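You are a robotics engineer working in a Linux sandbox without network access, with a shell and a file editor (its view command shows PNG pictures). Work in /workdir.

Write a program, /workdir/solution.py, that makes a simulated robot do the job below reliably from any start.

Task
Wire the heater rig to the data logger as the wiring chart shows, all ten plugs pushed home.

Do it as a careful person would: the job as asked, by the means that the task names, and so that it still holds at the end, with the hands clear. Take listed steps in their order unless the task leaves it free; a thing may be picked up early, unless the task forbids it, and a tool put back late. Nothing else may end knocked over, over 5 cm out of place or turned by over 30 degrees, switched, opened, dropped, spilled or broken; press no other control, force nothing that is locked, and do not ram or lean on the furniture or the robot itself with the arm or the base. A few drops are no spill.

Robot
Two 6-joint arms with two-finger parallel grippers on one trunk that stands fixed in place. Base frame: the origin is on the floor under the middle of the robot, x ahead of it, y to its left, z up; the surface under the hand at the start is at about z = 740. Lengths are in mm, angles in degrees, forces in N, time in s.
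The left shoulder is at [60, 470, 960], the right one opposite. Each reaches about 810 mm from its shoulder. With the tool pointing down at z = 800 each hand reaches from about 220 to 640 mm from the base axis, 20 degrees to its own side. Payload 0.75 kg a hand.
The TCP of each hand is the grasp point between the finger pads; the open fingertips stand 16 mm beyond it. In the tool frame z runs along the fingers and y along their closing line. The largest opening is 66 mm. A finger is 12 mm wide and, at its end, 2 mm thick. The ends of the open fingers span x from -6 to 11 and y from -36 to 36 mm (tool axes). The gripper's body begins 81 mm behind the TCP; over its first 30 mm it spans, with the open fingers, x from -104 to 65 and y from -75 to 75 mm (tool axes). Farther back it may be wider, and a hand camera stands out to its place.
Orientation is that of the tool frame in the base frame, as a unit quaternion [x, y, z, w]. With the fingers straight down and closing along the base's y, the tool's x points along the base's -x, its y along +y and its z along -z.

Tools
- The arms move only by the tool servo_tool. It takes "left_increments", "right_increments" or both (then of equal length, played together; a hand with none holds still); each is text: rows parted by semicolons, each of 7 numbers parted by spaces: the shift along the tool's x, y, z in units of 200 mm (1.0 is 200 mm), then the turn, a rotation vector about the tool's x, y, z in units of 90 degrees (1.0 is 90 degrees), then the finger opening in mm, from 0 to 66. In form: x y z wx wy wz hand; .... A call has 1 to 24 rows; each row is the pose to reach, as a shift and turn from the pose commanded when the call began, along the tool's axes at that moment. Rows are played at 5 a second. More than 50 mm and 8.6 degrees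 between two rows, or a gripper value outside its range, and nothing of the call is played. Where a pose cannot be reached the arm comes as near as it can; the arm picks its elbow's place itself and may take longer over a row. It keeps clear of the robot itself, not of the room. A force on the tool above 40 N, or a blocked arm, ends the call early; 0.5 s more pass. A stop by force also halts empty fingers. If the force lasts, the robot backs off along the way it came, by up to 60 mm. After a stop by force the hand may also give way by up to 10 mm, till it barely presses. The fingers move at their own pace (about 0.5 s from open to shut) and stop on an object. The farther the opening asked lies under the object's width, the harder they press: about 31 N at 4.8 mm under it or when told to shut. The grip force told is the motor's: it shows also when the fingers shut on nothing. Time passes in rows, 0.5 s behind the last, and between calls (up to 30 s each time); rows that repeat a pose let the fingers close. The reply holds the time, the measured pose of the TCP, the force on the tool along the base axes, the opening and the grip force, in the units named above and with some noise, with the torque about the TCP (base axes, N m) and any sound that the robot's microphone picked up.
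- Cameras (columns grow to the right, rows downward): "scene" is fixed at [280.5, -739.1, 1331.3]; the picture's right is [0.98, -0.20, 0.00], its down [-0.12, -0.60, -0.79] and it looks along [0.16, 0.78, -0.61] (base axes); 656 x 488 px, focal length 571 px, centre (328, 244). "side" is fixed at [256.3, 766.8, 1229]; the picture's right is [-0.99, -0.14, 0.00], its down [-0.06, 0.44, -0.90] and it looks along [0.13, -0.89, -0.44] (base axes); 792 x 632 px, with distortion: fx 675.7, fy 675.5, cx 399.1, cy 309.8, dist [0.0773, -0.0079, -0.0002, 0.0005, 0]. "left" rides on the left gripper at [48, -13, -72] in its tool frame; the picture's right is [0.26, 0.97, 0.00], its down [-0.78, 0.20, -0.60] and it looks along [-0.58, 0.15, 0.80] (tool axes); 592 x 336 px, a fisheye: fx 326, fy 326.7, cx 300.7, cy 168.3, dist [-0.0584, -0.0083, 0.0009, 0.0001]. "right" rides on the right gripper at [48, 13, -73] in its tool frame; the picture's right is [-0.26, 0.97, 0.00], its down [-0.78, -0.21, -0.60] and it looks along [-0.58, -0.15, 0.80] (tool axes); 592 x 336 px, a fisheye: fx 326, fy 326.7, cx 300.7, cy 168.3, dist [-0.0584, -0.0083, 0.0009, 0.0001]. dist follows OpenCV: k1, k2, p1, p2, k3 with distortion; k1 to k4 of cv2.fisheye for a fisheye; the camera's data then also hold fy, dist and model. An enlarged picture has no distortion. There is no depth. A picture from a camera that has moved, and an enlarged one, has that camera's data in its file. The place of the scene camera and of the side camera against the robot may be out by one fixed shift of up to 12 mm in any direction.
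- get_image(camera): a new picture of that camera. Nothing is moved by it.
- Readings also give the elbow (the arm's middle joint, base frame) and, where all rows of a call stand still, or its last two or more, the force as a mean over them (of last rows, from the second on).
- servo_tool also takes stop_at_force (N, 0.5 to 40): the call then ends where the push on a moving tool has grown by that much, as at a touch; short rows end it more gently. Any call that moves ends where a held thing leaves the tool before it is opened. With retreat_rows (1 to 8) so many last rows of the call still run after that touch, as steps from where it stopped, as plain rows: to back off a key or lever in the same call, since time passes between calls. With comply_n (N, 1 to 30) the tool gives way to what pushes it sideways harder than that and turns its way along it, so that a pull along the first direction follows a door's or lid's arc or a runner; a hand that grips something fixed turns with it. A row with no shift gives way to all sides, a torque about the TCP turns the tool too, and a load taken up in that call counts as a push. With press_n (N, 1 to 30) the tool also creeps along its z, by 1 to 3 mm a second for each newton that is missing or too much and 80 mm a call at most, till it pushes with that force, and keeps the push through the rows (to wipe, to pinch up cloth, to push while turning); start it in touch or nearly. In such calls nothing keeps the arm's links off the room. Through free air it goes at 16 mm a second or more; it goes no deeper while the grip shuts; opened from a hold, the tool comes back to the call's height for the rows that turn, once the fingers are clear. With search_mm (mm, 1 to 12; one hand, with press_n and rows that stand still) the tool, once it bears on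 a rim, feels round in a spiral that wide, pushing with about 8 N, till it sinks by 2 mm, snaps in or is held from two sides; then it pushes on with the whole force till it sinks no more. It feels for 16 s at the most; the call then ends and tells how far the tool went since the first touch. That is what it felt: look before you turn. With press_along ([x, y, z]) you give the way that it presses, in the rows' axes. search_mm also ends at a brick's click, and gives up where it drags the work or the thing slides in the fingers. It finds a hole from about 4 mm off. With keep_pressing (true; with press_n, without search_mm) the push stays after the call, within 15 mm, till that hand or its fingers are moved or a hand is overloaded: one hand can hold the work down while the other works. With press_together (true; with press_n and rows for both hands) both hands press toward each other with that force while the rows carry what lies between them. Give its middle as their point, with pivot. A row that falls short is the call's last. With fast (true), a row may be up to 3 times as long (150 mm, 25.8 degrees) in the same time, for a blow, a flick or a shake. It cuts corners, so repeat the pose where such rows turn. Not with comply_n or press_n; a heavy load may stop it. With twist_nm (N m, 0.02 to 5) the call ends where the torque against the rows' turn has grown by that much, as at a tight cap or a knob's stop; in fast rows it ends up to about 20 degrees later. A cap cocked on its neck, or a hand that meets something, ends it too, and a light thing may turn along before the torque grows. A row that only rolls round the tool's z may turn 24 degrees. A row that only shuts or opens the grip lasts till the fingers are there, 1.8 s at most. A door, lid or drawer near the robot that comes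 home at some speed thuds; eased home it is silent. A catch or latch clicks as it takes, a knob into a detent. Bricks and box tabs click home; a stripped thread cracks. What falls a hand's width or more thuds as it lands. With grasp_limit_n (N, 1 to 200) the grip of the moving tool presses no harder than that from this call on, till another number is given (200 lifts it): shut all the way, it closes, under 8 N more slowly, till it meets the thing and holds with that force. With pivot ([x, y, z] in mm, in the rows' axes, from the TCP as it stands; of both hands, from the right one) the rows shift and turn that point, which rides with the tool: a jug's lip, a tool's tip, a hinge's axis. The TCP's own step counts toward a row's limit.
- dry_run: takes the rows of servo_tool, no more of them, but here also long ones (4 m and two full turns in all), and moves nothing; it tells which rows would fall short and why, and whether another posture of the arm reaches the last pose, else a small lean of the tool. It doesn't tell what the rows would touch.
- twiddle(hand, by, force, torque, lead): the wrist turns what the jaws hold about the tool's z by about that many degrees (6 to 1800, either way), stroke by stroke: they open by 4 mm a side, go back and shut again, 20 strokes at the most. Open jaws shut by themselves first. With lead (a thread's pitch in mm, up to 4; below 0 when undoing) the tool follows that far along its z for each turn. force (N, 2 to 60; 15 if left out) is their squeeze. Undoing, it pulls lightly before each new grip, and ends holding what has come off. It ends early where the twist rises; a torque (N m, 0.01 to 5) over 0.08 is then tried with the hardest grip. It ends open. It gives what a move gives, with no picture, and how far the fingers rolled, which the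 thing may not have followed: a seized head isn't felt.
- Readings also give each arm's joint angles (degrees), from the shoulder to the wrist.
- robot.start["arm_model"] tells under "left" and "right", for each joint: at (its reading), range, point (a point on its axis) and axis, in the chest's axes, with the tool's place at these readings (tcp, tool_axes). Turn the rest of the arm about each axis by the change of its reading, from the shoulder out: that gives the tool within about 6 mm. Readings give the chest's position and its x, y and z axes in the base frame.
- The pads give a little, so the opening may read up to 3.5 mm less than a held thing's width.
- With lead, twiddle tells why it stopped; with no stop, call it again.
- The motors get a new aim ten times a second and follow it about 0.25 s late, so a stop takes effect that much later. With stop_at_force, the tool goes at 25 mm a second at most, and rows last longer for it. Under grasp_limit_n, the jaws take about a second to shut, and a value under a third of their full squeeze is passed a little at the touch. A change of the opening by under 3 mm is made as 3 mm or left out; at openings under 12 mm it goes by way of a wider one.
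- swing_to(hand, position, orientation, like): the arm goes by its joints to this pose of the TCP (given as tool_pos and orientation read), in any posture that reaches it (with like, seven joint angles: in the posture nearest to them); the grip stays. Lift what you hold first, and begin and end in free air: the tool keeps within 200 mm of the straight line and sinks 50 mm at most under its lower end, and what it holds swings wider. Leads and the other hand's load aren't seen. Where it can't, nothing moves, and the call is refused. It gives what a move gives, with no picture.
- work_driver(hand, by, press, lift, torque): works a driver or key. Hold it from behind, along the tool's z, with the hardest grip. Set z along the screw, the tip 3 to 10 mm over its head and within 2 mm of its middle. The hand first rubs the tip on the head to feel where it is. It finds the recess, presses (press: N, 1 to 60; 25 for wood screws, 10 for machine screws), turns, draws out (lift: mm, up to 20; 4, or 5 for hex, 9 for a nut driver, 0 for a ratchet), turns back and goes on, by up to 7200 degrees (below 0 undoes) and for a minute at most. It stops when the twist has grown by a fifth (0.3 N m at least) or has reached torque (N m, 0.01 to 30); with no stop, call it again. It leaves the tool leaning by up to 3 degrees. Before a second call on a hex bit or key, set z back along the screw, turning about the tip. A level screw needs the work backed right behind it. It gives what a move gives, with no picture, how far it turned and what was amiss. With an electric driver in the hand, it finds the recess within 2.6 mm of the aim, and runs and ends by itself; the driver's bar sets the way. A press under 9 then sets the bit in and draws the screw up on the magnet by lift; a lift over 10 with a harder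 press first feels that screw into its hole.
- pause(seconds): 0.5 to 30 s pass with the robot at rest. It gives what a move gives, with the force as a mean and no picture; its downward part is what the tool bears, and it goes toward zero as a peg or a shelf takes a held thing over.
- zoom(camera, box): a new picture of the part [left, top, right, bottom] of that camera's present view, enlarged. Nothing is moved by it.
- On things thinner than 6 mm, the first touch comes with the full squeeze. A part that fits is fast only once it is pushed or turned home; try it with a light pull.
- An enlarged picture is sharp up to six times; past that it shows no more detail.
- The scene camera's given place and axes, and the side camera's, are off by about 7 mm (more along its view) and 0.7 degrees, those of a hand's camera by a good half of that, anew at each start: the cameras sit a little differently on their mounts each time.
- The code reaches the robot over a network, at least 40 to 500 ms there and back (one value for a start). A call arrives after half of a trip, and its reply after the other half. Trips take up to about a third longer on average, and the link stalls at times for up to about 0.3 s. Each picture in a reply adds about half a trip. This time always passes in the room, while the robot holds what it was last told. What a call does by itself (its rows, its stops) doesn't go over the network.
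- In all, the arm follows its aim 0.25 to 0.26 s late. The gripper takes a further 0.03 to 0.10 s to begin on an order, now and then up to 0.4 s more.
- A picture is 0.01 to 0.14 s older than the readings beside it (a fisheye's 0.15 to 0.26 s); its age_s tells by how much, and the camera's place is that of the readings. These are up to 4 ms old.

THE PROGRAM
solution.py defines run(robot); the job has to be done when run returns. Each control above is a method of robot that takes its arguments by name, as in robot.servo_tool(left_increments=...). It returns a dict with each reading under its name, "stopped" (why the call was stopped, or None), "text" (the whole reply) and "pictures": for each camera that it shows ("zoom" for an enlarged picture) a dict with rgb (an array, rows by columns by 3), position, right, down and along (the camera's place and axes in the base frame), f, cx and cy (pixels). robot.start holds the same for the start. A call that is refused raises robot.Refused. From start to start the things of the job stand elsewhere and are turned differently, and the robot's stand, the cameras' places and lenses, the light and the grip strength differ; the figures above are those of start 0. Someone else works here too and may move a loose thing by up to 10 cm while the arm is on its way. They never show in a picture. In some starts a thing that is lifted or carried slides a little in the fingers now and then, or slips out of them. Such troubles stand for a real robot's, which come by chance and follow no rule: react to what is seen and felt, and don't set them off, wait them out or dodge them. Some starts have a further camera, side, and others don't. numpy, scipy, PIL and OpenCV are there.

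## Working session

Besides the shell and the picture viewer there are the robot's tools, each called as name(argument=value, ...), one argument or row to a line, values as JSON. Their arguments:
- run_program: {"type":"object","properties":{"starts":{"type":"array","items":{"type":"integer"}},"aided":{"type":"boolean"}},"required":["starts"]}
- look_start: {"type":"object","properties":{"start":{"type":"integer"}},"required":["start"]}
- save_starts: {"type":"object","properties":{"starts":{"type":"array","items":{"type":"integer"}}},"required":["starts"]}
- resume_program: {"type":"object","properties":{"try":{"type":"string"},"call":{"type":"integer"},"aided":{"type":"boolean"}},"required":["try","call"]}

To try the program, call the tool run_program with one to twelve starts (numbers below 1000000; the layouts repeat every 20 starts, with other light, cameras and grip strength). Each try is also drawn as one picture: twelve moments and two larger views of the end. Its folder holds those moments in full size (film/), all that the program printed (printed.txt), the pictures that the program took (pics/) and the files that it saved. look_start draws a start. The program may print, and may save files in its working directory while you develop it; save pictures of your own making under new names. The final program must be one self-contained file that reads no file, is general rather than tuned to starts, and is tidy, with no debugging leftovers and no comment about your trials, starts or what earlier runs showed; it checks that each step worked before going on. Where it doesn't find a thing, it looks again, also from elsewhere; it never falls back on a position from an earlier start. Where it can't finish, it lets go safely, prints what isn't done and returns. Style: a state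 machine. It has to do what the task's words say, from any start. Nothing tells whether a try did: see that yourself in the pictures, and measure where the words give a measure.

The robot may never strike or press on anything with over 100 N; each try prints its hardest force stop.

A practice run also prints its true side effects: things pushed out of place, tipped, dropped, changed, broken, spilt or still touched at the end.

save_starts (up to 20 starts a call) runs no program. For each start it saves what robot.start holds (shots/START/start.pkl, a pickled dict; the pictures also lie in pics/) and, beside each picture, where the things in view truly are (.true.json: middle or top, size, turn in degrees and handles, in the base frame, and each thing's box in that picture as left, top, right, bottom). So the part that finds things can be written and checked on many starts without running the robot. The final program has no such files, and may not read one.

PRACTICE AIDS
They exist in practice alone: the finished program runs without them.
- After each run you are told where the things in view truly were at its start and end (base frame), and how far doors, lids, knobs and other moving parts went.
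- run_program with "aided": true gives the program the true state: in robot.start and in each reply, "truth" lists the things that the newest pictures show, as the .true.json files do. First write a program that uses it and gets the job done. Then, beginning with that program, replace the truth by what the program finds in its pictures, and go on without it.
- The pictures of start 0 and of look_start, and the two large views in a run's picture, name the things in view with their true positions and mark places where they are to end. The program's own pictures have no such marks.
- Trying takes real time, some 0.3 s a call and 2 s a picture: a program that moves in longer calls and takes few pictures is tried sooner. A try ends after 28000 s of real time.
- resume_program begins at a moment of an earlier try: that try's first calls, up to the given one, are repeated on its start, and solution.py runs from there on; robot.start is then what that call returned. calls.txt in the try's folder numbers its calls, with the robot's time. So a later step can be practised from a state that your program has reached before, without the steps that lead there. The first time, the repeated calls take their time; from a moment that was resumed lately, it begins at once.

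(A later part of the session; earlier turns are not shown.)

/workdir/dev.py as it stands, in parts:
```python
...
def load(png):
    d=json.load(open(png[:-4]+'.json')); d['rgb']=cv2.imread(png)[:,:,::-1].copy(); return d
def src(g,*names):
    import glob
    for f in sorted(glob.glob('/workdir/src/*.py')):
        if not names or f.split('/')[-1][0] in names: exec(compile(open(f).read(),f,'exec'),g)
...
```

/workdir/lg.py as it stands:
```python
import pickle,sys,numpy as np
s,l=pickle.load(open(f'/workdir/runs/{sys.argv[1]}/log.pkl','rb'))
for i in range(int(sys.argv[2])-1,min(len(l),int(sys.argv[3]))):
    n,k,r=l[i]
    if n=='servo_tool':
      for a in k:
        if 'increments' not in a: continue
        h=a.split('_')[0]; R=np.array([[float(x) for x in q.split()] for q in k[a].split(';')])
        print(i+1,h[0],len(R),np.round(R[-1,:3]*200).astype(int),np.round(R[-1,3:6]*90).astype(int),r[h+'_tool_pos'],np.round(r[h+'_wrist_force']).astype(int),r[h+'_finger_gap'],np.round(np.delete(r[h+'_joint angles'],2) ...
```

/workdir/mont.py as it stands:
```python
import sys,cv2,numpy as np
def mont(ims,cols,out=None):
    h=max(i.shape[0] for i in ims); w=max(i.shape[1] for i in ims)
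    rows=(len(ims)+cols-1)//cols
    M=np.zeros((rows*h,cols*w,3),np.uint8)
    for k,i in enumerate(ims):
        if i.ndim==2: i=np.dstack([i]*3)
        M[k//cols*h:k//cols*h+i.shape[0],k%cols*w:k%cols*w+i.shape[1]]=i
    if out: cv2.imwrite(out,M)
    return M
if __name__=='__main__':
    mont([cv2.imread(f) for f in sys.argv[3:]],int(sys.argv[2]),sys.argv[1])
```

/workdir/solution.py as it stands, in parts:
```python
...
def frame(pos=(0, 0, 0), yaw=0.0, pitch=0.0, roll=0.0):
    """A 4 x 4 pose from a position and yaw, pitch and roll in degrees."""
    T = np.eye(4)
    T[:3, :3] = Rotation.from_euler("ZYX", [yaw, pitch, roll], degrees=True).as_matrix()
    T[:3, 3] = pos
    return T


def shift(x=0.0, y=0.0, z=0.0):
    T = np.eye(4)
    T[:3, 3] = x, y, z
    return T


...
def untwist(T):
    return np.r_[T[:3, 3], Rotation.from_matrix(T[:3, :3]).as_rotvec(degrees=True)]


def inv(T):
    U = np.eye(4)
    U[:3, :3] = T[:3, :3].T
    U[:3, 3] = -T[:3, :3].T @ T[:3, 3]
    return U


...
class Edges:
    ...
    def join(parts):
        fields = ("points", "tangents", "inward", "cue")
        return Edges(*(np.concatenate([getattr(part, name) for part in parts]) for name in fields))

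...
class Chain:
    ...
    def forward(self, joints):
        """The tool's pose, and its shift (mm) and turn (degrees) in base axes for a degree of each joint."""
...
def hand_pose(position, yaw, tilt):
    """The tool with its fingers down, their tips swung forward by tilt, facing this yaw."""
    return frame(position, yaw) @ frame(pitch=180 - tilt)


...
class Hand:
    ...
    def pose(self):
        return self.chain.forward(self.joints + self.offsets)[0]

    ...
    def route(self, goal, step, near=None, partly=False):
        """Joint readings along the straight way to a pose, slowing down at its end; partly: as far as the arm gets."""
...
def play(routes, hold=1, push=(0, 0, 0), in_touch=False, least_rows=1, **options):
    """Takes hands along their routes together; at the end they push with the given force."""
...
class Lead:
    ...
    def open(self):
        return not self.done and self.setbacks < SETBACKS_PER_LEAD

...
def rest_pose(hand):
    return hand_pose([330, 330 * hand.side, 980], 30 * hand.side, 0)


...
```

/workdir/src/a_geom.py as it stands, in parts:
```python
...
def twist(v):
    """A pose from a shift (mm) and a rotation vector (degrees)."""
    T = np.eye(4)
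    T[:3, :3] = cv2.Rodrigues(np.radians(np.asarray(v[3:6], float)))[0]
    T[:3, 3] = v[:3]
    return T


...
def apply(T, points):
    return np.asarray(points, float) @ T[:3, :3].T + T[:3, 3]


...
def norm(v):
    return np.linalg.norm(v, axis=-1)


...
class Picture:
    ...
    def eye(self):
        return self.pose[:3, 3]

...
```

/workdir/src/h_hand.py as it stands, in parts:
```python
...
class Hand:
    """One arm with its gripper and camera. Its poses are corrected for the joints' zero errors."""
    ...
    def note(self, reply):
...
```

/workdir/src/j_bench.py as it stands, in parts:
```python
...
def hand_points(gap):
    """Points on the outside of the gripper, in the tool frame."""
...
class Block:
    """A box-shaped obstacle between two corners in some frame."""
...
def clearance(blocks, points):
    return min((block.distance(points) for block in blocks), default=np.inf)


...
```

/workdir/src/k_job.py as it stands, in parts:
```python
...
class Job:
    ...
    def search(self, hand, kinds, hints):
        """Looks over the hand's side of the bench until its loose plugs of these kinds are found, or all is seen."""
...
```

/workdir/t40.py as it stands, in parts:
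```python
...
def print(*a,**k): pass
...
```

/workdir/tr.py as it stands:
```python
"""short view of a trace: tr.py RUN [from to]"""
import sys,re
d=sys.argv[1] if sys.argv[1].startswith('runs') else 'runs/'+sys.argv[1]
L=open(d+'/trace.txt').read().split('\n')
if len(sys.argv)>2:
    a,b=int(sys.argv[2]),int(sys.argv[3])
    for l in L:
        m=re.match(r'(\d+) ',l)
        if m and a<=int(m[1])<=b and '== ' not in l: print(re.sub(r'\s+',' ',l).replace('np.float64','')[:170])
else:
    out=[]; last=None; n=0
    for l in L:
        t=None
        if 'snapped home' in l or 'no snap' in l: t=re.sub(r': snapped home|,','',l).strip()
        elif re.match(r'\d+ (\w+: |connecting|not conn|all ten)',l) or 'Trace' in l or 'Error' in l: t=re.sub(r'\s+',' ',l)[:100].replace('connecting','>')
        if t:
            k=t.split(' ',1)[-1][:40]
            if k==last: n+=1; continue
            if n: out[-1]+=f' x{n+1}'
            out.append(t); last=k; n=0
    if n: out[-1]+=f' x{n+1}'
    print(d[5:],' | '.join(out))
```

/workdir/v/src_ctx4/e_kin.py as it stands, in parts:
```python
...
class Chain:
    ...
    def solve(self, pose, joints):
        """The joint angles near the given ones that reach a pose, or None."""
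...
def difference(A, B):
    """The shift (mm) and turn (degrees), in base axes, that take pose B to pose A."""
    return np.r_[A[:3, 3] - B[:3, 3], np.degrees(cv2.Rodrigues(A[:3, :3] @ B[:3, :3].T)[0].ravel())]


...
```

View /workdir/v/a.png

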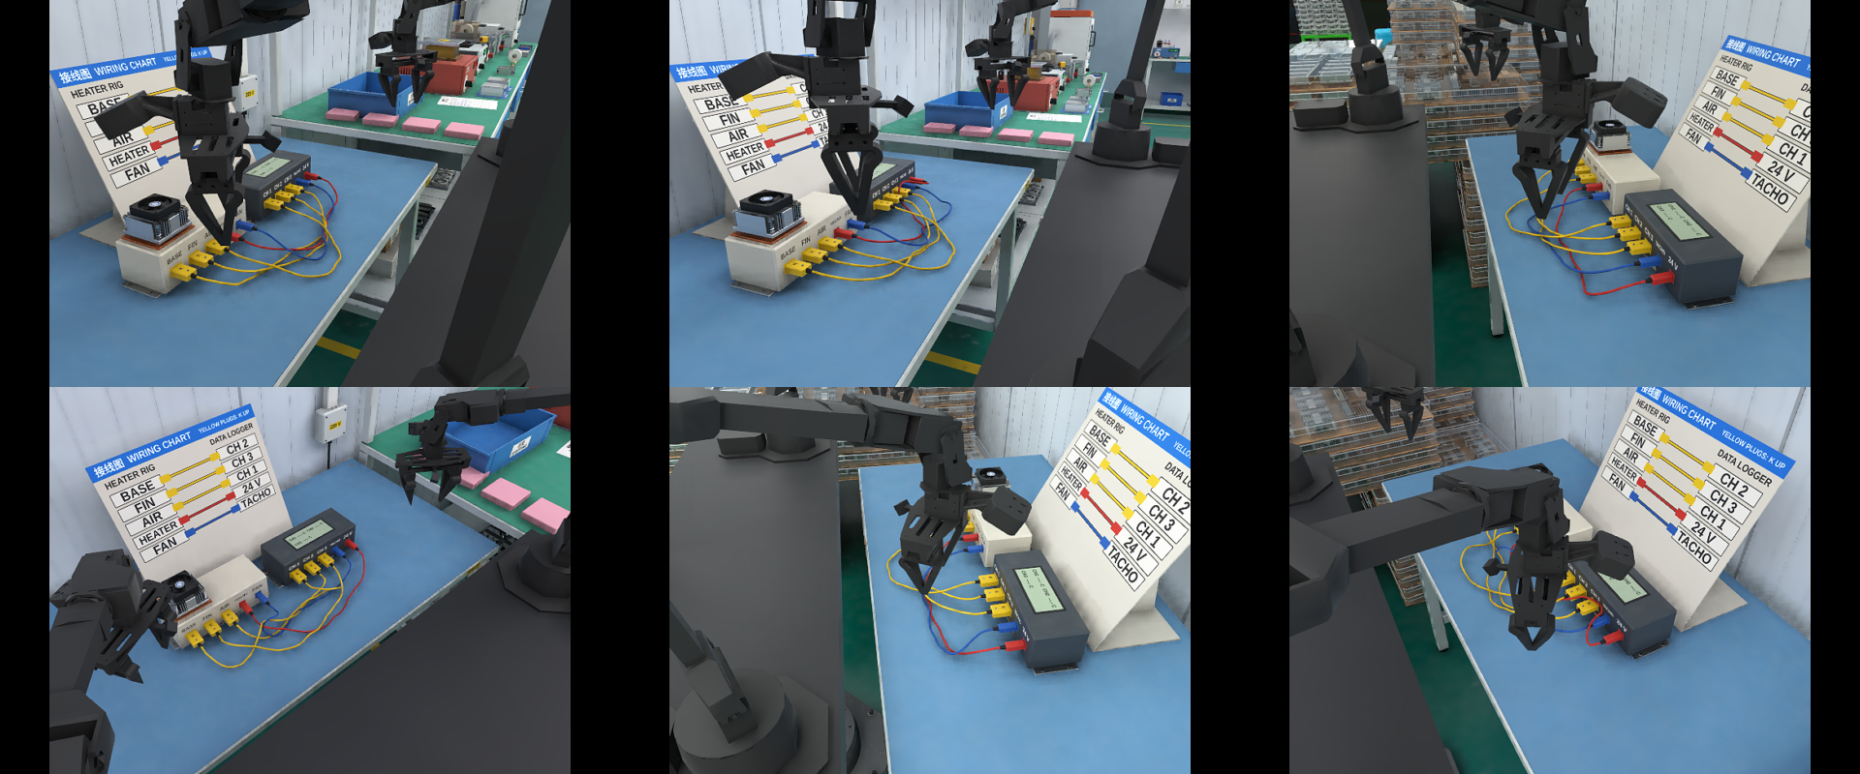

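```bash
cd /workdir && python3 tr.py 014_start55 305 375 | cut -c1-160; python3 lg.py 014_start55 362 375; grep -h "out of reach" runs/01[34]*/trace.txt | sed 's/[0-9.]\+/N/g' | sort | uniq -c; grep -c "out of reach" runs/01[34]*/trace.txt | tr '\n' ' '
```

```text
305 loose [('y', 263, 88, 745, 88, 1.45), ('y', 258, 309, 744, 87, 1.35)]
305 loose [('y', 239, -406, 745, -93, 1.45), ('y', 227, -188, 745, -94, 1.45)]
305 connecting FIN to CH 3
307 grip 1.1 [11, 25, 0, 0, 3.5, 1.4, True, False] roll 0 [263.3 89.8 745.2] [87.9 0.2 1.1]
310 near 0.97 [-1.4 0.3 0.2 -1.4 -0.2 -0.4]
312 down 0.1 [ 0.5 -0.1 0.1] [-3.1 6.6 1.8]
322 moves 35 0 [1, 35]
325 grip 0.0 [21, 25, 0, 0, 5.5, 1.4, True, False] roll 0 [ 239.2 -369.1 746. ] [-93.8 -1.9 -1.5]
328 near 0.96 [ 0.4 0.4 1.1 1.3 1.9 -0. ]
329 ! right hand out of reach, approached as far as the arm can: row 1 (row 1: the arm would meet the robot's body; short by 5.0 mm and 1.0 degrees)
330 ! right hand out of reach, approached as far as the arm can: row 1 (row 1: the arm would meet the robot's body; short by 4.0 mm and 1.0 degrees)
331 ! right hand out of reach, approached as far as the arm can: row 1 (row 1: the arm would meet the robot's body; short by 4.0 mm and 1.0 degrees)
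332 ! right hand out of reach, approached as far as the arm can: row 1 (row 1: the arm would meet the robot's body; short by 4.0 mm and 1.0 degrees)
332 down -19.3 [ 0.5 -0.7 -19.3] [1.1 0.2 2.4]
333 fetch: the fingers closed to 0.0 mm on the yellow plug
340 grip 1.0 [16, 25, 0, 0, 5.5, 1.4, True, False] roll 0 [ 239.7 -369. 746.1] [-94.2 -0.9 -0.3]
340 fetch: row 1 steps farther than a row can; nothing moved
344 grip 1.0 [16, 25, 0, 0, 5.5, 1.4, True, False] roll 0 [ 239.4 -369.2 745.9] [-94.2 -1.2 -0.5]
345 ! right hand out of reach, approached as far as the arm can: row 7 (row 7: the arm would meet the robot's body; short by 15.0 mm and 7.0 degrees)
346 ! right hand out of reach, approached as far as the arm can: row 12 (row 12: the arm would meet the robot's body; short by 4.0 mm and 1.0 degrees)
347 near 0.99 [0.5 0. 1.7 0.4 1.2 0. ]
348 ! right hand out of reach, approached as far as the arm can: row 5 (row 5: the arm would meet the robot's body; short by 3.0 mm and 0.0 degrees)
349 near 0.96 [-0.1 0.2 -0.5 0. -0. 0.1]
350 ! right hand out of reach, approached as far as the arm can: row 1 (row 1: the arm would meet the robot's body; short by 4.0 mm and 0.0 degrees)
351 ! right hand out of reach, approached as far as the arm can: row 1 (row 1: the arm would meet the robot's body; short by 4.0 mm and 0.0 degrees)
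352 ! right hand out of reach, approached as far as the arm can: row 1 (row 1: the arm would meet the robot's body; short by 4.0 mm and 0.0 degrees)
353 ! right hand out of reach, approached as far as the arm can: row 1 (row 1: the arm would meet the robot's body; short by 4.0 mm and 0.0 degrees)
353 down -17.0 [ -0.1 1.1 -17. ] [-1.8 -2.8 1.7]
354 fetch: the fingers closed to 0.0 mm on the yellow plug
361 grip 1.7 [26, 25, 0, 0, 5.5, 1.4, True, False] roll 0 [ 240.1 -368.4 745.9] [-94.2 0.6 0.3]
362 ! right hand out of reach, approached as far as the arm can: row 9 (row 9: the arm would meet the robot's body; short by 20.0 mm and 6.0 degrees)
363 ! right hand out of reach, approached as far as the arm can: row 3 (row 3: the arm would meet the robot's body; short by 6.0 mm and 1.0 degrees)
364 near 0.96 [ 1.4 -0.2 1.2 -0.2 -0.6 0.3]
365 ! right hand out of reach, approached as far as the arm can: row 1 (row 1: the arm would meet the robot's body; short by 8.0 mm and 1.0 degrees)
366 near 0.96 [ 0.1 0.1 -0. 0.1 -0.1 -0. ]
367 ! right hand out of reach, approached as far as the arm can: row 1 (row 1: the arm would meet the robot's body; short by 9.0 mm and 1.0 degrees)
368 near 0.94 [-0. 0. -0. -0.2 0. -0. ]
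369 ! right hand out of reach, approached as far as the arm can: row 1 (row 1: the arm would meet the robot's body; short by 11.0 mm and 1.0 degrees)
370 ! right hand out of reach, approached as far as the arm can: row 1 (row 1: the arm would meet the robot's body; short by 13.0 mm and 1.0 degrees)
371 ! right hand out of reach, approached as far as the arm can: row 1 (row 1: the arm would meet the robot's body; short by 15.0 mm and 1.0 degrees)
373 ! stopped in row 6 (right hand): the force on the tool passed its limit at 63 N (the readings are from after the stop); the commanded pose is now the measur
373 fetch: stopped in row 6 (right hand): the force on the tool passed its limit at 63 N (the readings are from after the stop); the commanded pose is now the m
362 r 13 [-60 -27 122] [  3 -48 -16] [208.6, -366.1, 852.1] [ 0 -1  1] 36.0 [ 41 -12 148  -7  51 125] 
363 r 12 [  3  -8 100] [  3 -13  10] [206.9, -366.0, 832.7] [ 1 -1  2] 36.0 [ 43  -7 149 -10  47 132] 
365 r 15 [ -6 -11 100] [ -1 -11   8] [206.7, -366.1, 832.5] [2 0 2] 36.0 [ 43  -7 149 -10  47 132] 
367 r 15 [-27 -22 114] [-4 -9  8] [206.9, -366.1, 832.0] [ 0 -2  3] 36.0 [ 43  -7 149 -10  46 132] 
369 r 15 [-58 -22 121] [-5 -7  8] [206.7, -366.2, 831.9] [1 0 2] 36.0 [ 43  -7 149 -10  46 132] 
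370 r 16 [-116  -16  129] [-4 -7  8] [206.6, -366.2, 831.8] [ 2 -1  3] 36.0 [ 43  -7 149 -10  46 132] 
371 r 16 [-154   30  116] [-5 -8  8] [206.6, -366.3, 831.8] [ 0 -1  1] 36.0 [ 43  -7 149 -10  46 132] 
372 r 16 [-172   91   92] [-6 -8  9] [317.7, -534.2, 767.3] [-3  2  3] 36.0 [  0  14 145 -51  24 136] 
373 r 24 [174 290 -21] [-25  25  27] [342.5, -511.4, 761.6] [-1  1  5] 38.3 [  4  17 140 -47  24 140] stopped in row 6 (right hand): the force
375 r 7 [ -9   0 -32] [-1  0  0] [338.8, -511.4, 791.4] [ 3  0 -5] 35.6 [  4  10 141 -39  28 132] 
     78 N   ! right hand out of reach, approached as far as the arm can: row N (row N: the arm would meet the robot's body; short by N mm and N degrees)
runs/013_start40/trace.txt:0 runs/013_start42/trace.txt:0 runs/013_start46/trace.txt:0 runs/014_start41/trace.txt:0 runs/014_start43/trace.txt:0 runs/014_start44/trace.txt:0 runs/014_start45/trace.txt:0 runs/014_start47/trace.txt:18 runs/014_start49/trace.txt:0 runs/014_start53/trace.txt:23 runs/014_start55/trace.txt:37 runs/014_start58/trace.txt:0 runs/014_start59/trace.txt:0 runs/014_start62/trace.txt:0 runs/014_start66/trace.txt:0 
```

```bash
cd /workdir && cat > x7.py <<'E'

def MAIN(job):
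    import re
    out=[]
    play({hand: hand.route(shift(z=max(0, 960 - hand.pose[2, 3])) @ hand.pose, 26) for hand in job.hands})
    play({hand: hand.route(rest_pose(hand), 26) for hand in job.hands})
    for hand in job.hands:
        C=hand.chain.forward(hand.aim)[0]
        for y in (60,200,330,450):
            for yaw,tilt,lean in ((90,25,0),(90,0,0),(90,25,16),(0,25,0),(45,25,0),(90,-30,0)):
                for x in (150,180,200,220,240,260):
                    zs=np.arange(900,735,-7.)
                    P=[frame([x,y*hand.side,z],yaw*hand.side,roll=-lean*hand.side)@hand_pose([0,0,0],0,tilt) for z in zs]
                    rows=';'.join(' '.join(f'{v:.5f}' for v in (*s[:3]/200,*s[3:]/90,36)) for s in (untwist(inv(C)@p) for p in P))
                    try: t=job.robot.dry_run(**{hand.name+'_increments':rows})['text']
                    except job.robot.Refused as e: t='REF '+str(e)
                    out.append((hand.name,x,y,yaw,tilt,lean,t,P))
    pickle.dump(out,open('probe.pkl','wb'))
E
cat src/*.py xdev.py x7.py > solution.py
```

```text
(no output)
```

run_program(
  starts=[7,0],
  aided=true,
)

```text
start 7: the program ran to its end; ended at 41 s after 290 calls; force stops 0; side effects: none; picture: runs/015_start7/film.png
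truly, at the start (base frame, mm): thermocouple lead middle [227.0, 49.0, 742.0]; thermocouple plug middle [227.0, 298.0, 746.0], turned 0.0 degrees; thermocouple plug middle [226.0, -201.0, 746.0], turned 180.0 degrees; thermocouple lead middle [248.0, -26.0, 742.0]; thermocouple plug middle [260.0, 222.0, 746.0], turned -3.0 degrees; thermocouple plug middle [237.0, -276.0, 746.0], turned 176.0 degrees; thermocouple lead middle [307.0, 79.0, 742.0]; thermocouple plug middle [312.0, 329.0, 746.0], turned -1.0 degrees; thermocouple plug middle [300.0, -170.0, 746.0], turned 179.0 degrees; heater lead middle [368.0, -111.0, 743.0]; heater plug middle [389.0, 135.0, 747.0], turned -4.0 degrees; heater plug middle [346.0, -358.0, 746.0], turned 175.0 degrees; fan lead middle [388.0, 2.0, 742.0]; fan plug middle [377.0, 252.0, 746.0], turned 3.0 degrees; fan plug middle [402.0, -247.0, 746.0], turned -177.0 degrees; wiring chart middle [652.0, -124.0, 906.0], turned -89.0 degrees
truly, at the end (base frame, mm): thermocouple lead middle [227.0, 49.0, 742.0]; thermocouple plug middle [227.0, 298.0, 746.0], turned 0.0 degrees; thermocouple plug middle [226.0, -201.0, 746.0], turned 180.0 degrees; thermocouple lead middle [248.0, -26.0, 742.0]; thermocouple plug middle [260.0, 222.0, 746.0], turned -3.0 degrees; thermocouple plug middle [237.0, -276.0, 746.0], turned 176.0 degrees; thermocouple lead middle [307.0, 79.0, 742.0]; thermocouple plug middle [312.0, 329.0, 746.0], turned -1.0 degrees; thermocouple plug middle [300.0, -170.0, 746.0], turned 179.0 degrees; heater lead middle [368.0, -111.0, 743.0]; heater plug middle [389.0, 135.0, 747.0], turned -4.0 degrees; heater plug middle [346.0, -358.0, 746.0], turned 175.0 degrees; fan lead middle [388.0, 2.0, 742.0]; fan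 plug middle [377.0, 252.0, 746.0], turned 3.0 degrees; fan plug middle [402.0, -247.0, 746.0], turned -177.0 degrees; wiring chart middle [652.0, -124.0, 906.0], turned -89.0 degrees
home 0 setbacks 0 real s 67

start 0: the program ran to its end; ended at 29 s after 290 calls; force stops 0; side effects: none; picture: runs/015_start0/film.png
truly, at the start (base frame, mm): thermocouple lead middle [314.0, -8.0, 742.0]; thermocouple plug middle [312.0, 242.0, 746.0], turned 0.0 degrees; thermocouple plug middle [315.0, -257.0, 746.0], turned -180.0 degrees; thermocouple lead middle [350.0, -82.0, 742.0]; thermocouple plug middle [358.0, 167.0, 746.0], turned 1.0 degrees; thermocouple plug middle [330.0, -330.0, 746.0], turned 175.0 degrees; thermocouple lead middle [395.0, 32.0, 742.0]; thermocouple plug middle [375.0, 280.0, 746.0], turned 4.0 degrees; thermocouple plug middle [412.0, -217.0, 746.0], turned -176.0 degrees; heater lead middle [438.0, -86.0, 743.0]; heater plug middle [491.0, 147.0, 746.0], turned -10.0 degrees; heater plug middle [425.0, -328.0, 746.0], turned 173.0 degrees; fan lead middle [459.0, 65.0, 742.0]; fan plug middle [450.0, 315.0, 746.0], turned 2.0 degrees; fan plug middle [471.0, -184.0, 746.0], turned -178.0 degrees
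truly, at the end (base frame, mm): thermocouple lead middle [314.0, -8.0, 742.0]; thermocouple plug middle [312.0, 242.0, 746.0], turned 0.0 degrees; thermocouple plug middle [315.0, -257.0, 746.0], turned -180.0 degrees; thermocouple lead middle [350.0, -82.0, 742.0]; thermocouple plug middle [358.0, 167.0, 746.0], turned 1.0 degrees; thermocouple plug middle [330.0, -330.0, 746.0], turned 175.0 degrees; thermocouple lead middle [395.0, 32.0, 742.0]; thermocouple plug middle [375.0, 280.0, 746.0], turned 4.0 degrees; thermocouple plug middle [412.0, -217.0, 746.0], turned -176.0 degrees; heater lead middle [438.0, -86.0, 743.0]; heater plug middle [491.0, 147.0, 746.0], turned -10.0 degrees; heater plug middle [425.0, -328.0, 746.0], turned 173.0 degrees; fan lead middle [459.0, 65.0, 742.0]; fan plug middle [450.0, 315.0, 746.0], turned 2.0 degrees; fan plug middle [471.0, -184.0, 746.0], turned -178.0 degrees; antistatic foam pad middle [370.0, -720.0, 810.0]
home 0 setbacks 0 real s 61
```

```bash
cd /workdir && python3 - <<'E'
import pickle,re
A=pickle.load(open('runs/015_start7/probe.pkl','rb')); B=pickle.load(open('runs/015_start0/probe.pkl','rb'))
print(A[2][6][:900]); print(A[75][6][:600]); print(A[5][6][:300])
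def first(t):
    m=re.search(r'rows? (\d+)',t); return (900-7*(int(m[1])-1), 'b' if 'body' in t else 'o') if m and 'short' in t else '-'
for k in range(0,len(A),6):
    if A[k][2] in (200,330,450) and A[k][0]=='right' or A[k][2]==200: print(A[k][0][0],A[k][2:6],[first(a[6]) for a in A[k:k+6]],[first(a[6])==first(b[6]) for a,b in zip(A[k:k+6],B[k:k+6])].count(False))
E
```

```text
left hand would fall short: row 10, 11, 12, 13, 14, 15, 16, 17, 18, 19, 20, 21, 22, 23, 24 (row 10: the arm would meet the robot's body; short by 10.0 mm and 0.0 degrees; no clear posture reaches the last pose from here)
left hand would fall short: row 12, 13, 14, 15, 16, 17, 18, 19, 20, 21, 22, 23, 24 (row 12: the arm would meet the robot's body; short by 5.0 mm and 0.0 degrees; no clear posture reaches the last pose from here; it does with the tool turned by [-21.0, 19.0, 8.0] degrees about the base axes)
every row is in reach
l (200, 90, 25, 0) [(844, 'b'), (844, 'b'), (844, 'b'), (816, 'b'), (767, 'b'), '-'] 1
l (200, 90, 0, 0) [(844, 'b'), (844, 'b'), (844, 'b'), (816, 'b'), (753, 'b'), '-'] 0
l (200, 90, 25, 16) [(900, 'o'), (900, 'o'), (900, 'o'), (879, 'o'), (837, 'o'), (809, 'o')] 0
l (200, 0, 25, 0) [(844, 'b'), (837, 'b'), (809, 'b'), (788, 'b'), (781, 'b'), (781, 'b')] 1
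l (200, 45, 25, 0) [(844, 'b'), (844, 'b'), (844, 'b'), (816, 'b'), (795, 'b'), (760, 'b')] 0
l (200, 90, -30, 0) [(837, 'b'), (837, 'b'), (837, 'b'), (823, 'b'), (767, 'b'), '-'] 2
r (200, 90, 25, 0) [(844, 'b'), (844, 'b'), (844, 'b'), (816, 'b'), (767, 'b'), '-'] 0
r (200, 90, 0, 0) [(844, 'b'), (844, 'b'), (844, 'b'), (809, 'b'), (753, 'b'), '-'] 1
r (200, 90, 25, 16) [(900, 'o'), (900, 'o'), (900, 'o'), (879, 'o'), (837, 'o'), (809, 'o')] 0
r (200, 0, 25, 0) [(844, 'b'), (837, 'b'), (809, 'b'), (788, 'b'), (788, 'b'), (781, 'b')] 0
r (200, 45, 25, 0) [(844, 'b'), (844, 'b'), (844, 'b'), (816, 'b'), (795, 'b'), (753, 'b')] 1
r (200, 90, -30, 0) [(844, 'b'), (844, 'b'), (844, 'b'), (823, 'b'), (767, 'b'), '-'] 1
r (330, 90, 25, 0) [(844, 'b'), (844, 'b'), (844, 'b'), (823, 'b'), (767, 'b'), '-'] 0
r (330, 90, 0, 0) [(844, 'b'), (844, 'b'), (844, 'b'), (816, 'b'), (753, 'b'), '-'] 0
r (330, 90, 25, 16) [(900, 'o'), (900, 'o'), (872, 'o'), (844, 'o'), (830, 'o'), (809, 'o')] 0
r (330, 0, 25, 0) [(858, 'b'), (837, 'b'), (809, 'b'), (788, 'b'), (788, 'b'), (781, 'b')] 1
r (330, 45, 25, 0) [(851, 'b'), (851, 'b'), (844, 'b'), (816, 'b'), (802, 'b'), (760, 'b')] 2
r (330, 90, -30, 0) [(879, 'b'), (844, 'b'), (844, 'b'), (823, 'b'), (774, 'b'), '-'] 0
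r (450, 90, 25, 0) [(900, 'b'), (900, 'b'), (886, 'b'), (830, 'b'), (767, 'b'), '-'] 0
r (450, 90, 0, 0) [(900, 'b'), (900, 'b'), (879, 'b'), (823, 'b'), (781, 'b'), '-'] 1
r (450, 90, 25, 16) [(900, 'b'), (900, 'b'), (893, 'b'), (865, 'b'), (844, 'b'), (795, 'o')] 0
r (450, 0, 25, 0) [(900, 'b'), (900, 'b'), (893, 'b'), (865, 'b'), (851, 'b'), (809, 'o')] 0
r (450, 45, 25, 0) [(900, 'b'), (900, 'b'), (900, 'b'), (865, 'b'), (823, 'b'), (760, 'b')] 0
r (450, 90, -30, 0) [(900, 'b'), (900, 'b'), (886, 'b'), (858, 'b'), (816, 'b'), '-'] 0
```

```bash
cd /workdir && cat > t44.py <<'E'
from dev import *
import re
src(globals())
A=pickle.load(open('runs/015_start7/probe.pkl','rb'))
D=[]
for h,x,y,yaw,tilt,lean,t,P in A:
    m=re.search(r'short: row ([\d, ]+)',t); bad=set(map(int,m[1].replace(',',' ').split())) if m else set()
    if m and 'body' not in t: continue
    k=min(bad)-1 if bad else 24
    D.append((h,x,y,yaw,tilt,lean,[apply(p,hand_points(36)) for p in P],k))
def pred(blocks,pts):
    for k,p in enumerate(pts):
        if clearance(blocks,p)<0: return k
    return 24
res=[]
for edge in range(170,200,4):
    for top in range(822,846,3):
        b=[Block(np.eye(4),(-300,-700,0),(edge,700,top))]
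        e=np.array([pred(b,d[6])-d[7] for d in D if d[2]<=330 and d[1]>150]); res.append((np.abs(e).mean(),edge,top,(e>0).sum(),e.max()))
res.sort(); print(res[:8])
edge,top=res[0][1:3]; b=[Block(np.eye(4),(-300,-700,0),(edge,700,top))]
for d in D:
    e=pred(b,d[6])-d[7]
    if e>1 and d[0]=='right' or e<-2 and d[0]=='right': print(d[:6],900-7*d[7],e)
E
python3 t44.py
```

```text
[(np.float64(0.9090909090909091), 182, 831, np.int64(34), np.int64(3)), (np.float64(0.922077922077922), 178, 831, np.int64(54), np.int64(4)), (np.float64(1.051948051948052), 174, 831, np.int64(63), np.int64(4)), (np.float64(1.051948051948052), 182, 828, np.int64(57), np.int64(3)), (np.float64(1.077922077922078), 178, 834, np.int64(43), np.int64(4)), (np.float64(1.103896103896104), 182, 825, np.int64(86), np.int64(3)), (np.float64(1.1168831168831168), 174, 840, np.int64(29), np.int64(3)), (np.float64(1.1428571428571428), 174, 834, np.int64(52), np.int64(4))]
('right', 220, 60, 90, 0, 0) 809 2
('right', 240, 60, 90, 25, 16) 802 2
('right', 260, 60, 45, 25, 0) 753 -6
('right', 220, 200, 90, 0, 0) 809 2
('right', 260, 200, 45, 25, 0) 753 -6
('right', 220, 200, 90, -30, 0) 823 2
('right', 220, 330, 90, 25, 0) 823 2
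('right', 220, 330, 90, 0, 0) 816 3
('right', 150, 330, 0, 25, 0) 858 2
('right', 260, 330, 45, 25, 0) 760 -5
('right', 150, 330, 90, -30, 0) 879 5
('right', 220, 330, 90, -30, 0) 823 2
('right', 150, 450, 90, 25, 0) 900 8
('right', 180, 450, 90, 25, 0) 900 8
('right', 200, 450, 90, 25, 0) 886 6
('right', 220, 450, 90, 25, 0) 830 3
('right', 150, 450, 90, 0, 0) 900 8
('right', 180, 450, 90, 0, 0) 900 8
('right', 200, 450, 90, 0, 0) 879 5
('right', 220, 450, 90, 0, 0) 823 4
('right', 240, 450, 90, 0, 0) 781 5
('right', 150, 450, 90, 25, 16) 900 7
('right', 180, 450, 90, 25, 16) 900 7
('right', 200, 450, 90, 25, 16) 893 7
('right', 220, 450, 90, 25, 16) 865 6
('right', 240, 450, 90, 25, 16) 844 8
('right', 150, 450, 0, 25, 0) 900 8
('right', 180, 450, 0, 25, 0) 900 8
('right', 200, 450, 0, 25, 0) 893 11
('right', 220, 450, 0, 25, 0) 865 10
('right', 240, 450, 0, 25, 0) 851 8
('right', 150, 450, 45, 25, 0) 900 8
('right', 180, 450, 45, 25, 0) 900 8
('right', 200, 450, 45, 25, 0) 900 9
('right', 220, 450, 45, 25, 0) 865 7
('right', 240, 450, 45, 25, 0) 823 4
('right', 260, 450, 45, 25, 0) 760 -5
('right', 150, 450, 90, -30, 0) 900 8
('right', 180, 450, 90, -30, 0) 900 8
('right', 200, 450, 90, -30, 0) 886 6
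('right', 220, 450, 90, -30, 0) 858 7
('right', 240, 450, 90, -30, 0) 816 6
```

```bash
cd /workdir && cat > t45.py <<'E'
from dev import *
src(globals())
for run in ('014_start43','014_start58','014_start62'):
    start,log=pickle.load(open(f'runs/{run}/log.pkl','rb'))
    class R: pass
    R.start=start
    H={n:Hand(R,n) for n in ('left','right')}; C={n:h.reading.copy() for n,h in H.items()}; E=[]
    for i,(n,k,r) in enumerate(log):
        if n!='servo_tool': continue
        for name,h in H.items():
            if name+'_increments' not in k: continue
            row=np.array(k[name+'_increments'].split(';')[-1].split(),float)
            C[name]=C[name]@twist(np.r_[row[:3]*200,row[3:6]*90]); h.note(r)
            if r['stopped']: C[name]=h.reading.copy(); continue
            q=h.chain.solve(C[name],h.joints)
            if q is not None and h.gap>30: E.append(np.r_[q-h.joints,difference(C[name],h.reading)[:3],i])
    E=np.array(E); print(run,len(E)); print(' mean',E.mean(0)[:9]); print(' min ',E.min(0)[:9]); print(' max ',E.max(0)[:9], norm(E[:,6:9]).max())
E
python3 t45.py
```

```text
014_start43 137
 mean [ 0.13 -0.13  0.03 -0.43 -0.03  0.23 -0.1  -0.76  1.15]
 min  [-0.49 -1.84 -1.04 -1.17 -2.05 -0.57 -4.62 -7.65 -5.83]
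 max  [ 0.69  0.78  3.34  0.14  0.66  1.08  4.97  4.83 15.94] 17.01966273541047
014_start58 159
 mean [ 0.08 -0.19 -0.01 -0.3   0.05  0.32 -0.22  0.4   1.39]
 min  [-0.71 -2.15 -2.13 -1.01 -1.22 -0.84 -6.26 -5.69 -6.12]
 max  [ 1.21  1.32  1.51  0.7   1.01  1.95  6.2   5.24 13.28] 14.306415704433514
014_start62 144
 mean [ 0.09 -0.13 -0.04 -0.41 -0.    0.36  0.38  0.01  1.37]
 min  [-0.55 -2.3  -1.3  -1.24 -1.82 -0.68 -5.82 -5.53 -7.7 ]
 max  [ 0.94  1.24  3.    0.36  0.91  1.92  6.92  5.89 19.79] 20.455746200548322
```

```bash
cd /workdir && ls && wc src/*.py xdev.py
```

```text
dev.py
lg.py
mont.py
pics
replay.py
runs
shots
solution.py
src
start0
t.py
t2.py
t20.py
t21.py
t22.py
t23.py
t24.py
t25.py
t26.py
t27.py
t28.py
t29.py
t3.py
t30.py
t31.py
t32.py
t33.py
t40.py
t41.py
t42.py
t43.py
t44.py
t45.py
tr.py
v
x1.py
x2.py
x3.py
x4.py
x5.py
x6.py
x7.py
xdev.py
xlib.py
  145   624  4913 src/a_geom.py
  132   759  6469 src/b_edges.py
   83   537  4714 src/c_plug.py
  123   772  6830 src/d_face.py
   52   280  2339 src/e_kin.py
   33   199  1498 src/f_fingers.py
  146   932  7438 src/g_find.py
  163   854  7602 src/h_hand.py
   78   413  3654 src/i_calib.py
  161  1054  7957 src/j_bench.py
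  825  4877 41697 src/k_job.py
   48   293  2605 xdev.py
 1989 11594 97716 total
```

```bash
cd /workdir && cat src/h_hand.py
```

```text
# ---------------------------------------------------------------- moving the hands

FRICTION_BAND = np.array([0.24, 0.7, 0.35, 0.11, 0.05, 0.22])
STIFFNESS = np.array([1.45, 4.0, 5.0, 0.87, 2.1, 0.5])
FULL_OPENING = 66.0
MAX_ROWS = 24


class Trouble(Exception):
    """A step did not work out as planned."""


class OutOfReach(Trouble):
    """A hand cannot get to a pose; nothing has moved."""


class Hand:
    """One arm with its gripper and camera. Its poses are corrected for the joints' zero errors."""

    def __init__(self, robot, name):
        self.robot, self.name = robot, name
        self.side = 1 if name == "left" else -1
        self.chain = Chain(robot.start["arm_model"][name], shift(*robot.start["chest position"]))
        self.offsets = np.zeros(6)
        self.snapped = False
        self.note(robot.start)
        self.aim = self.joints
        self.sag, self.play, self.strain = np.zeros((3, 6))
        self.opening = FULL_OPENING
        self.lens = Picture(robot.start["pictures"][name])
        self.camera = inv(self.reading) @ self.lens.pose

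    def note(self, reply):
        self.reading = shift(*reply[self.name + "_tool_pos"])
        self.reading[:3, :3] = Rotation.from_quat(reply[self.name + "_orientation"]).as_matrix()
        rounded = np.array(reply[self.name + "_joint angles"])[self.chain.used]
        exact = self.chain.solve(self.reading, rounded)
        self.joints = rounded if exact is None else exact
        self.gap = reply[self.name + "_finger_gap"]
        self.force = np.array(reply[self.name + "_wrist_force"])
        self.snapped |= "snap" in str(reply.get("heard"))

    @property
    def pose(self):
        return self.chain.forward(self.joints + self.offsets)[0]

    def reach(self, pose, near=None, bend=12.0, spare=4.0):
        """The joint readings for a pose, with the elbow bent and the joints off their stops by so much; or None."""
        joints = self.chain.solve(pose, (self.joints if near is None else near) + self.offsets)
        if joints is None or joints[2] < bend or np.minimum(joints - self.chain.low, self.chain.high - joints).min() < spare:
            return None
        return joints - self.offsets

    def route(self, goal, step, near=None, partly=False):
        """Joint readings along the straight way to a pose, slowing down at its end; partly: as far as the arm gets."""
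        near = self.joints if near is None else near
        start = self.chain.forward(near + self.offsets)[0]
        way = difference(goal, start)
        count = max(1, int(np.ceil(max(norm(way[:3]) / step, norm(way[3:]) / min(6.0, step / 2)))))
        shares = np.arange(1, count + 1) / count
        if count > 1 and step > 10:
            shares = np.r_[shares[:-1], 1 - 0.45 / count, 1 - 0.15 / count, 1]
        route = [near]
        for share in shares:
            pose = twist(np.r_[start[:3, 3] + share * way[:3], share * way[3:]])
            pose[:3, :3] = pose[:3, :3] @ start[:3, :3]
            joints = self.reach(pose, route[-1], 3.0, 0.0)
            if joints is None or np.abs(joints - route[-1]).max() > 25:
                if partly:
                    return route
                raise OutOfReach(f"the {self.name} hand cannot reach {np.round(goal[:3, 3])}")
            route.append(joints)
        return route[1:]

    def aims(self, route, push):
        """What to command for a route: ahead of each joint by its friction, and by its give under the push."""
        jacobian = self.chain.forward(route[-1])[1]
        strain = np.degrees(jacobian[:3].T @ push) / 1000 / STIFFNESS
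        aims, last, play = [], self.joints, self.play
        for k, joints in enumerate(route, 1):
            moving = np.abs(joints - last) > 0.02
            play = np.where(moving, np.sign(joints - last) * FRICTION_BAND, play)
            aims.append(joints + self.sag + play + self.strain + (strain - self.strain) * k / len(route))
            last = np.where(moving, joints, last)
        self.strain = strain
        return aims

    def rows(self, aims):
        steps = [untwist(inv(self.chain.forward(self.aim)[0]) @ self.chain.forward(aim)[0]) for aim in aims]
        return ";".join(" ".join(f"{value:.6f}" for value in (*step[:3] / 200, *step[3:] / 90, self.opening))
                        for step in steps)

    def follow(self, aims, reply, in_touch):
        """Keeps account of the command and of where each joint stands within its friction band."""
        last_aim, last_joints = self.aim, self.joints
        self.note(reply)
        if reply["stopped"]:
            self.aim = self.joints
            self.sag, self.play, self.strain = np.zeros((3, 6))
            return
        for aim in aims:
            self.play = np.clip(self.play + aim - self.aim, -FRICTION_BAND, FRICTION_BAND)
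            self.aim = aim
        moved = self.joints - last_joints
        freed = (np.abs(moved) > 0.1) & (np.abs(self.aim - last_aim) < 3) & (moved * (self.aim - last_aim) > 0)
        self.play = np.where(freed, np.sign(moved) * FRICTION_BAND, self.play)
        if not in_touch:
            self.sag = self.aim - self.joints - self.play

    def look(self, point=None, field=100.0):
        """A picture: the whole view, or one enlarged to so many millimetres around a point."""
        if point is None:
            reply = self.robot.get_image(camera=self.name)
        else:
            self.lens.pose = self.pose @ self.camera
            size = np.array([self.lens.width, self.lens.height])
            half = np.clip(self.lens.focal[0] * field / 2 / norm(point - self.lens.eye), 45, size[1] / 2 - 1)
            middle = np.clip(self.lens.project(point), half, size - 1 - half)
            reply = self.robot.zoom(camera=self.name, box=[int(v) for v in (*middle - half, *middle + half)])
        picture = Picture(next(iter(reply["pictures"].values())))
        picture.pose = self.pose @ self.camera
        picture.hidden = finger_mask(picture, self.pose, self.gap)
        return picture


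def play(routes, hold=1, push=(0, 0, 0), in_touch=False, least_rows=1, **options):
    """Takes hands along their routes together; at the end they push with the given force."""
    robot = next(iter(routes)).robot
    count = max(least_rows, *(len(route) for route in routes.values()))
    aims = {}
    for hand, route in routes.items():
        along = np.array([hand.joints] + list(route))
        times = np.linspace(0, len(route), count + 1)[1:]
        route = np.array([np.interp(times, np.arange(len(along)), column) for column in along.T]).T
        aims[hand] = hand.aims(route, np.asarray(push, float))
        aims[hand] += aims[hand][-1:] * hold
    for first in range(0, count + hold, MAX_ROWS):
        part = {hand: aims[hand][first:first + MAX_ROWS] for hand in routes}
        reply = robot.servo_tool(**{hand.name + "_increments": hand.rows(part[hand]) for hand in routes}, **options)
        for hand in routes:
            hand.follow(part[hand], reply, in_touch)
        if reply["stopped"]:
            raise Trouble(reply["stopped"])


def move(hand, goal, step=26.0, **options):
    """Takes a hand straight to a pose."""
    play({hand: hand.route(goal, step)}, **options)


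def steer(hand, goal, step, tolerance):
    """Takes a hand to a pose, correcting until it is that near."""
    for _ in range(3):
        move(hand, goal, step)
        if norm(difference(goal, hand.pose)[:3]) < tolerance:
            return


def set_opening(hand, opening):
    hand.opening = float(np.clip(opening, 0, FULL_OPENING))
    play({hand: [hand.joints]}, hold=3, in_touch=True)
```

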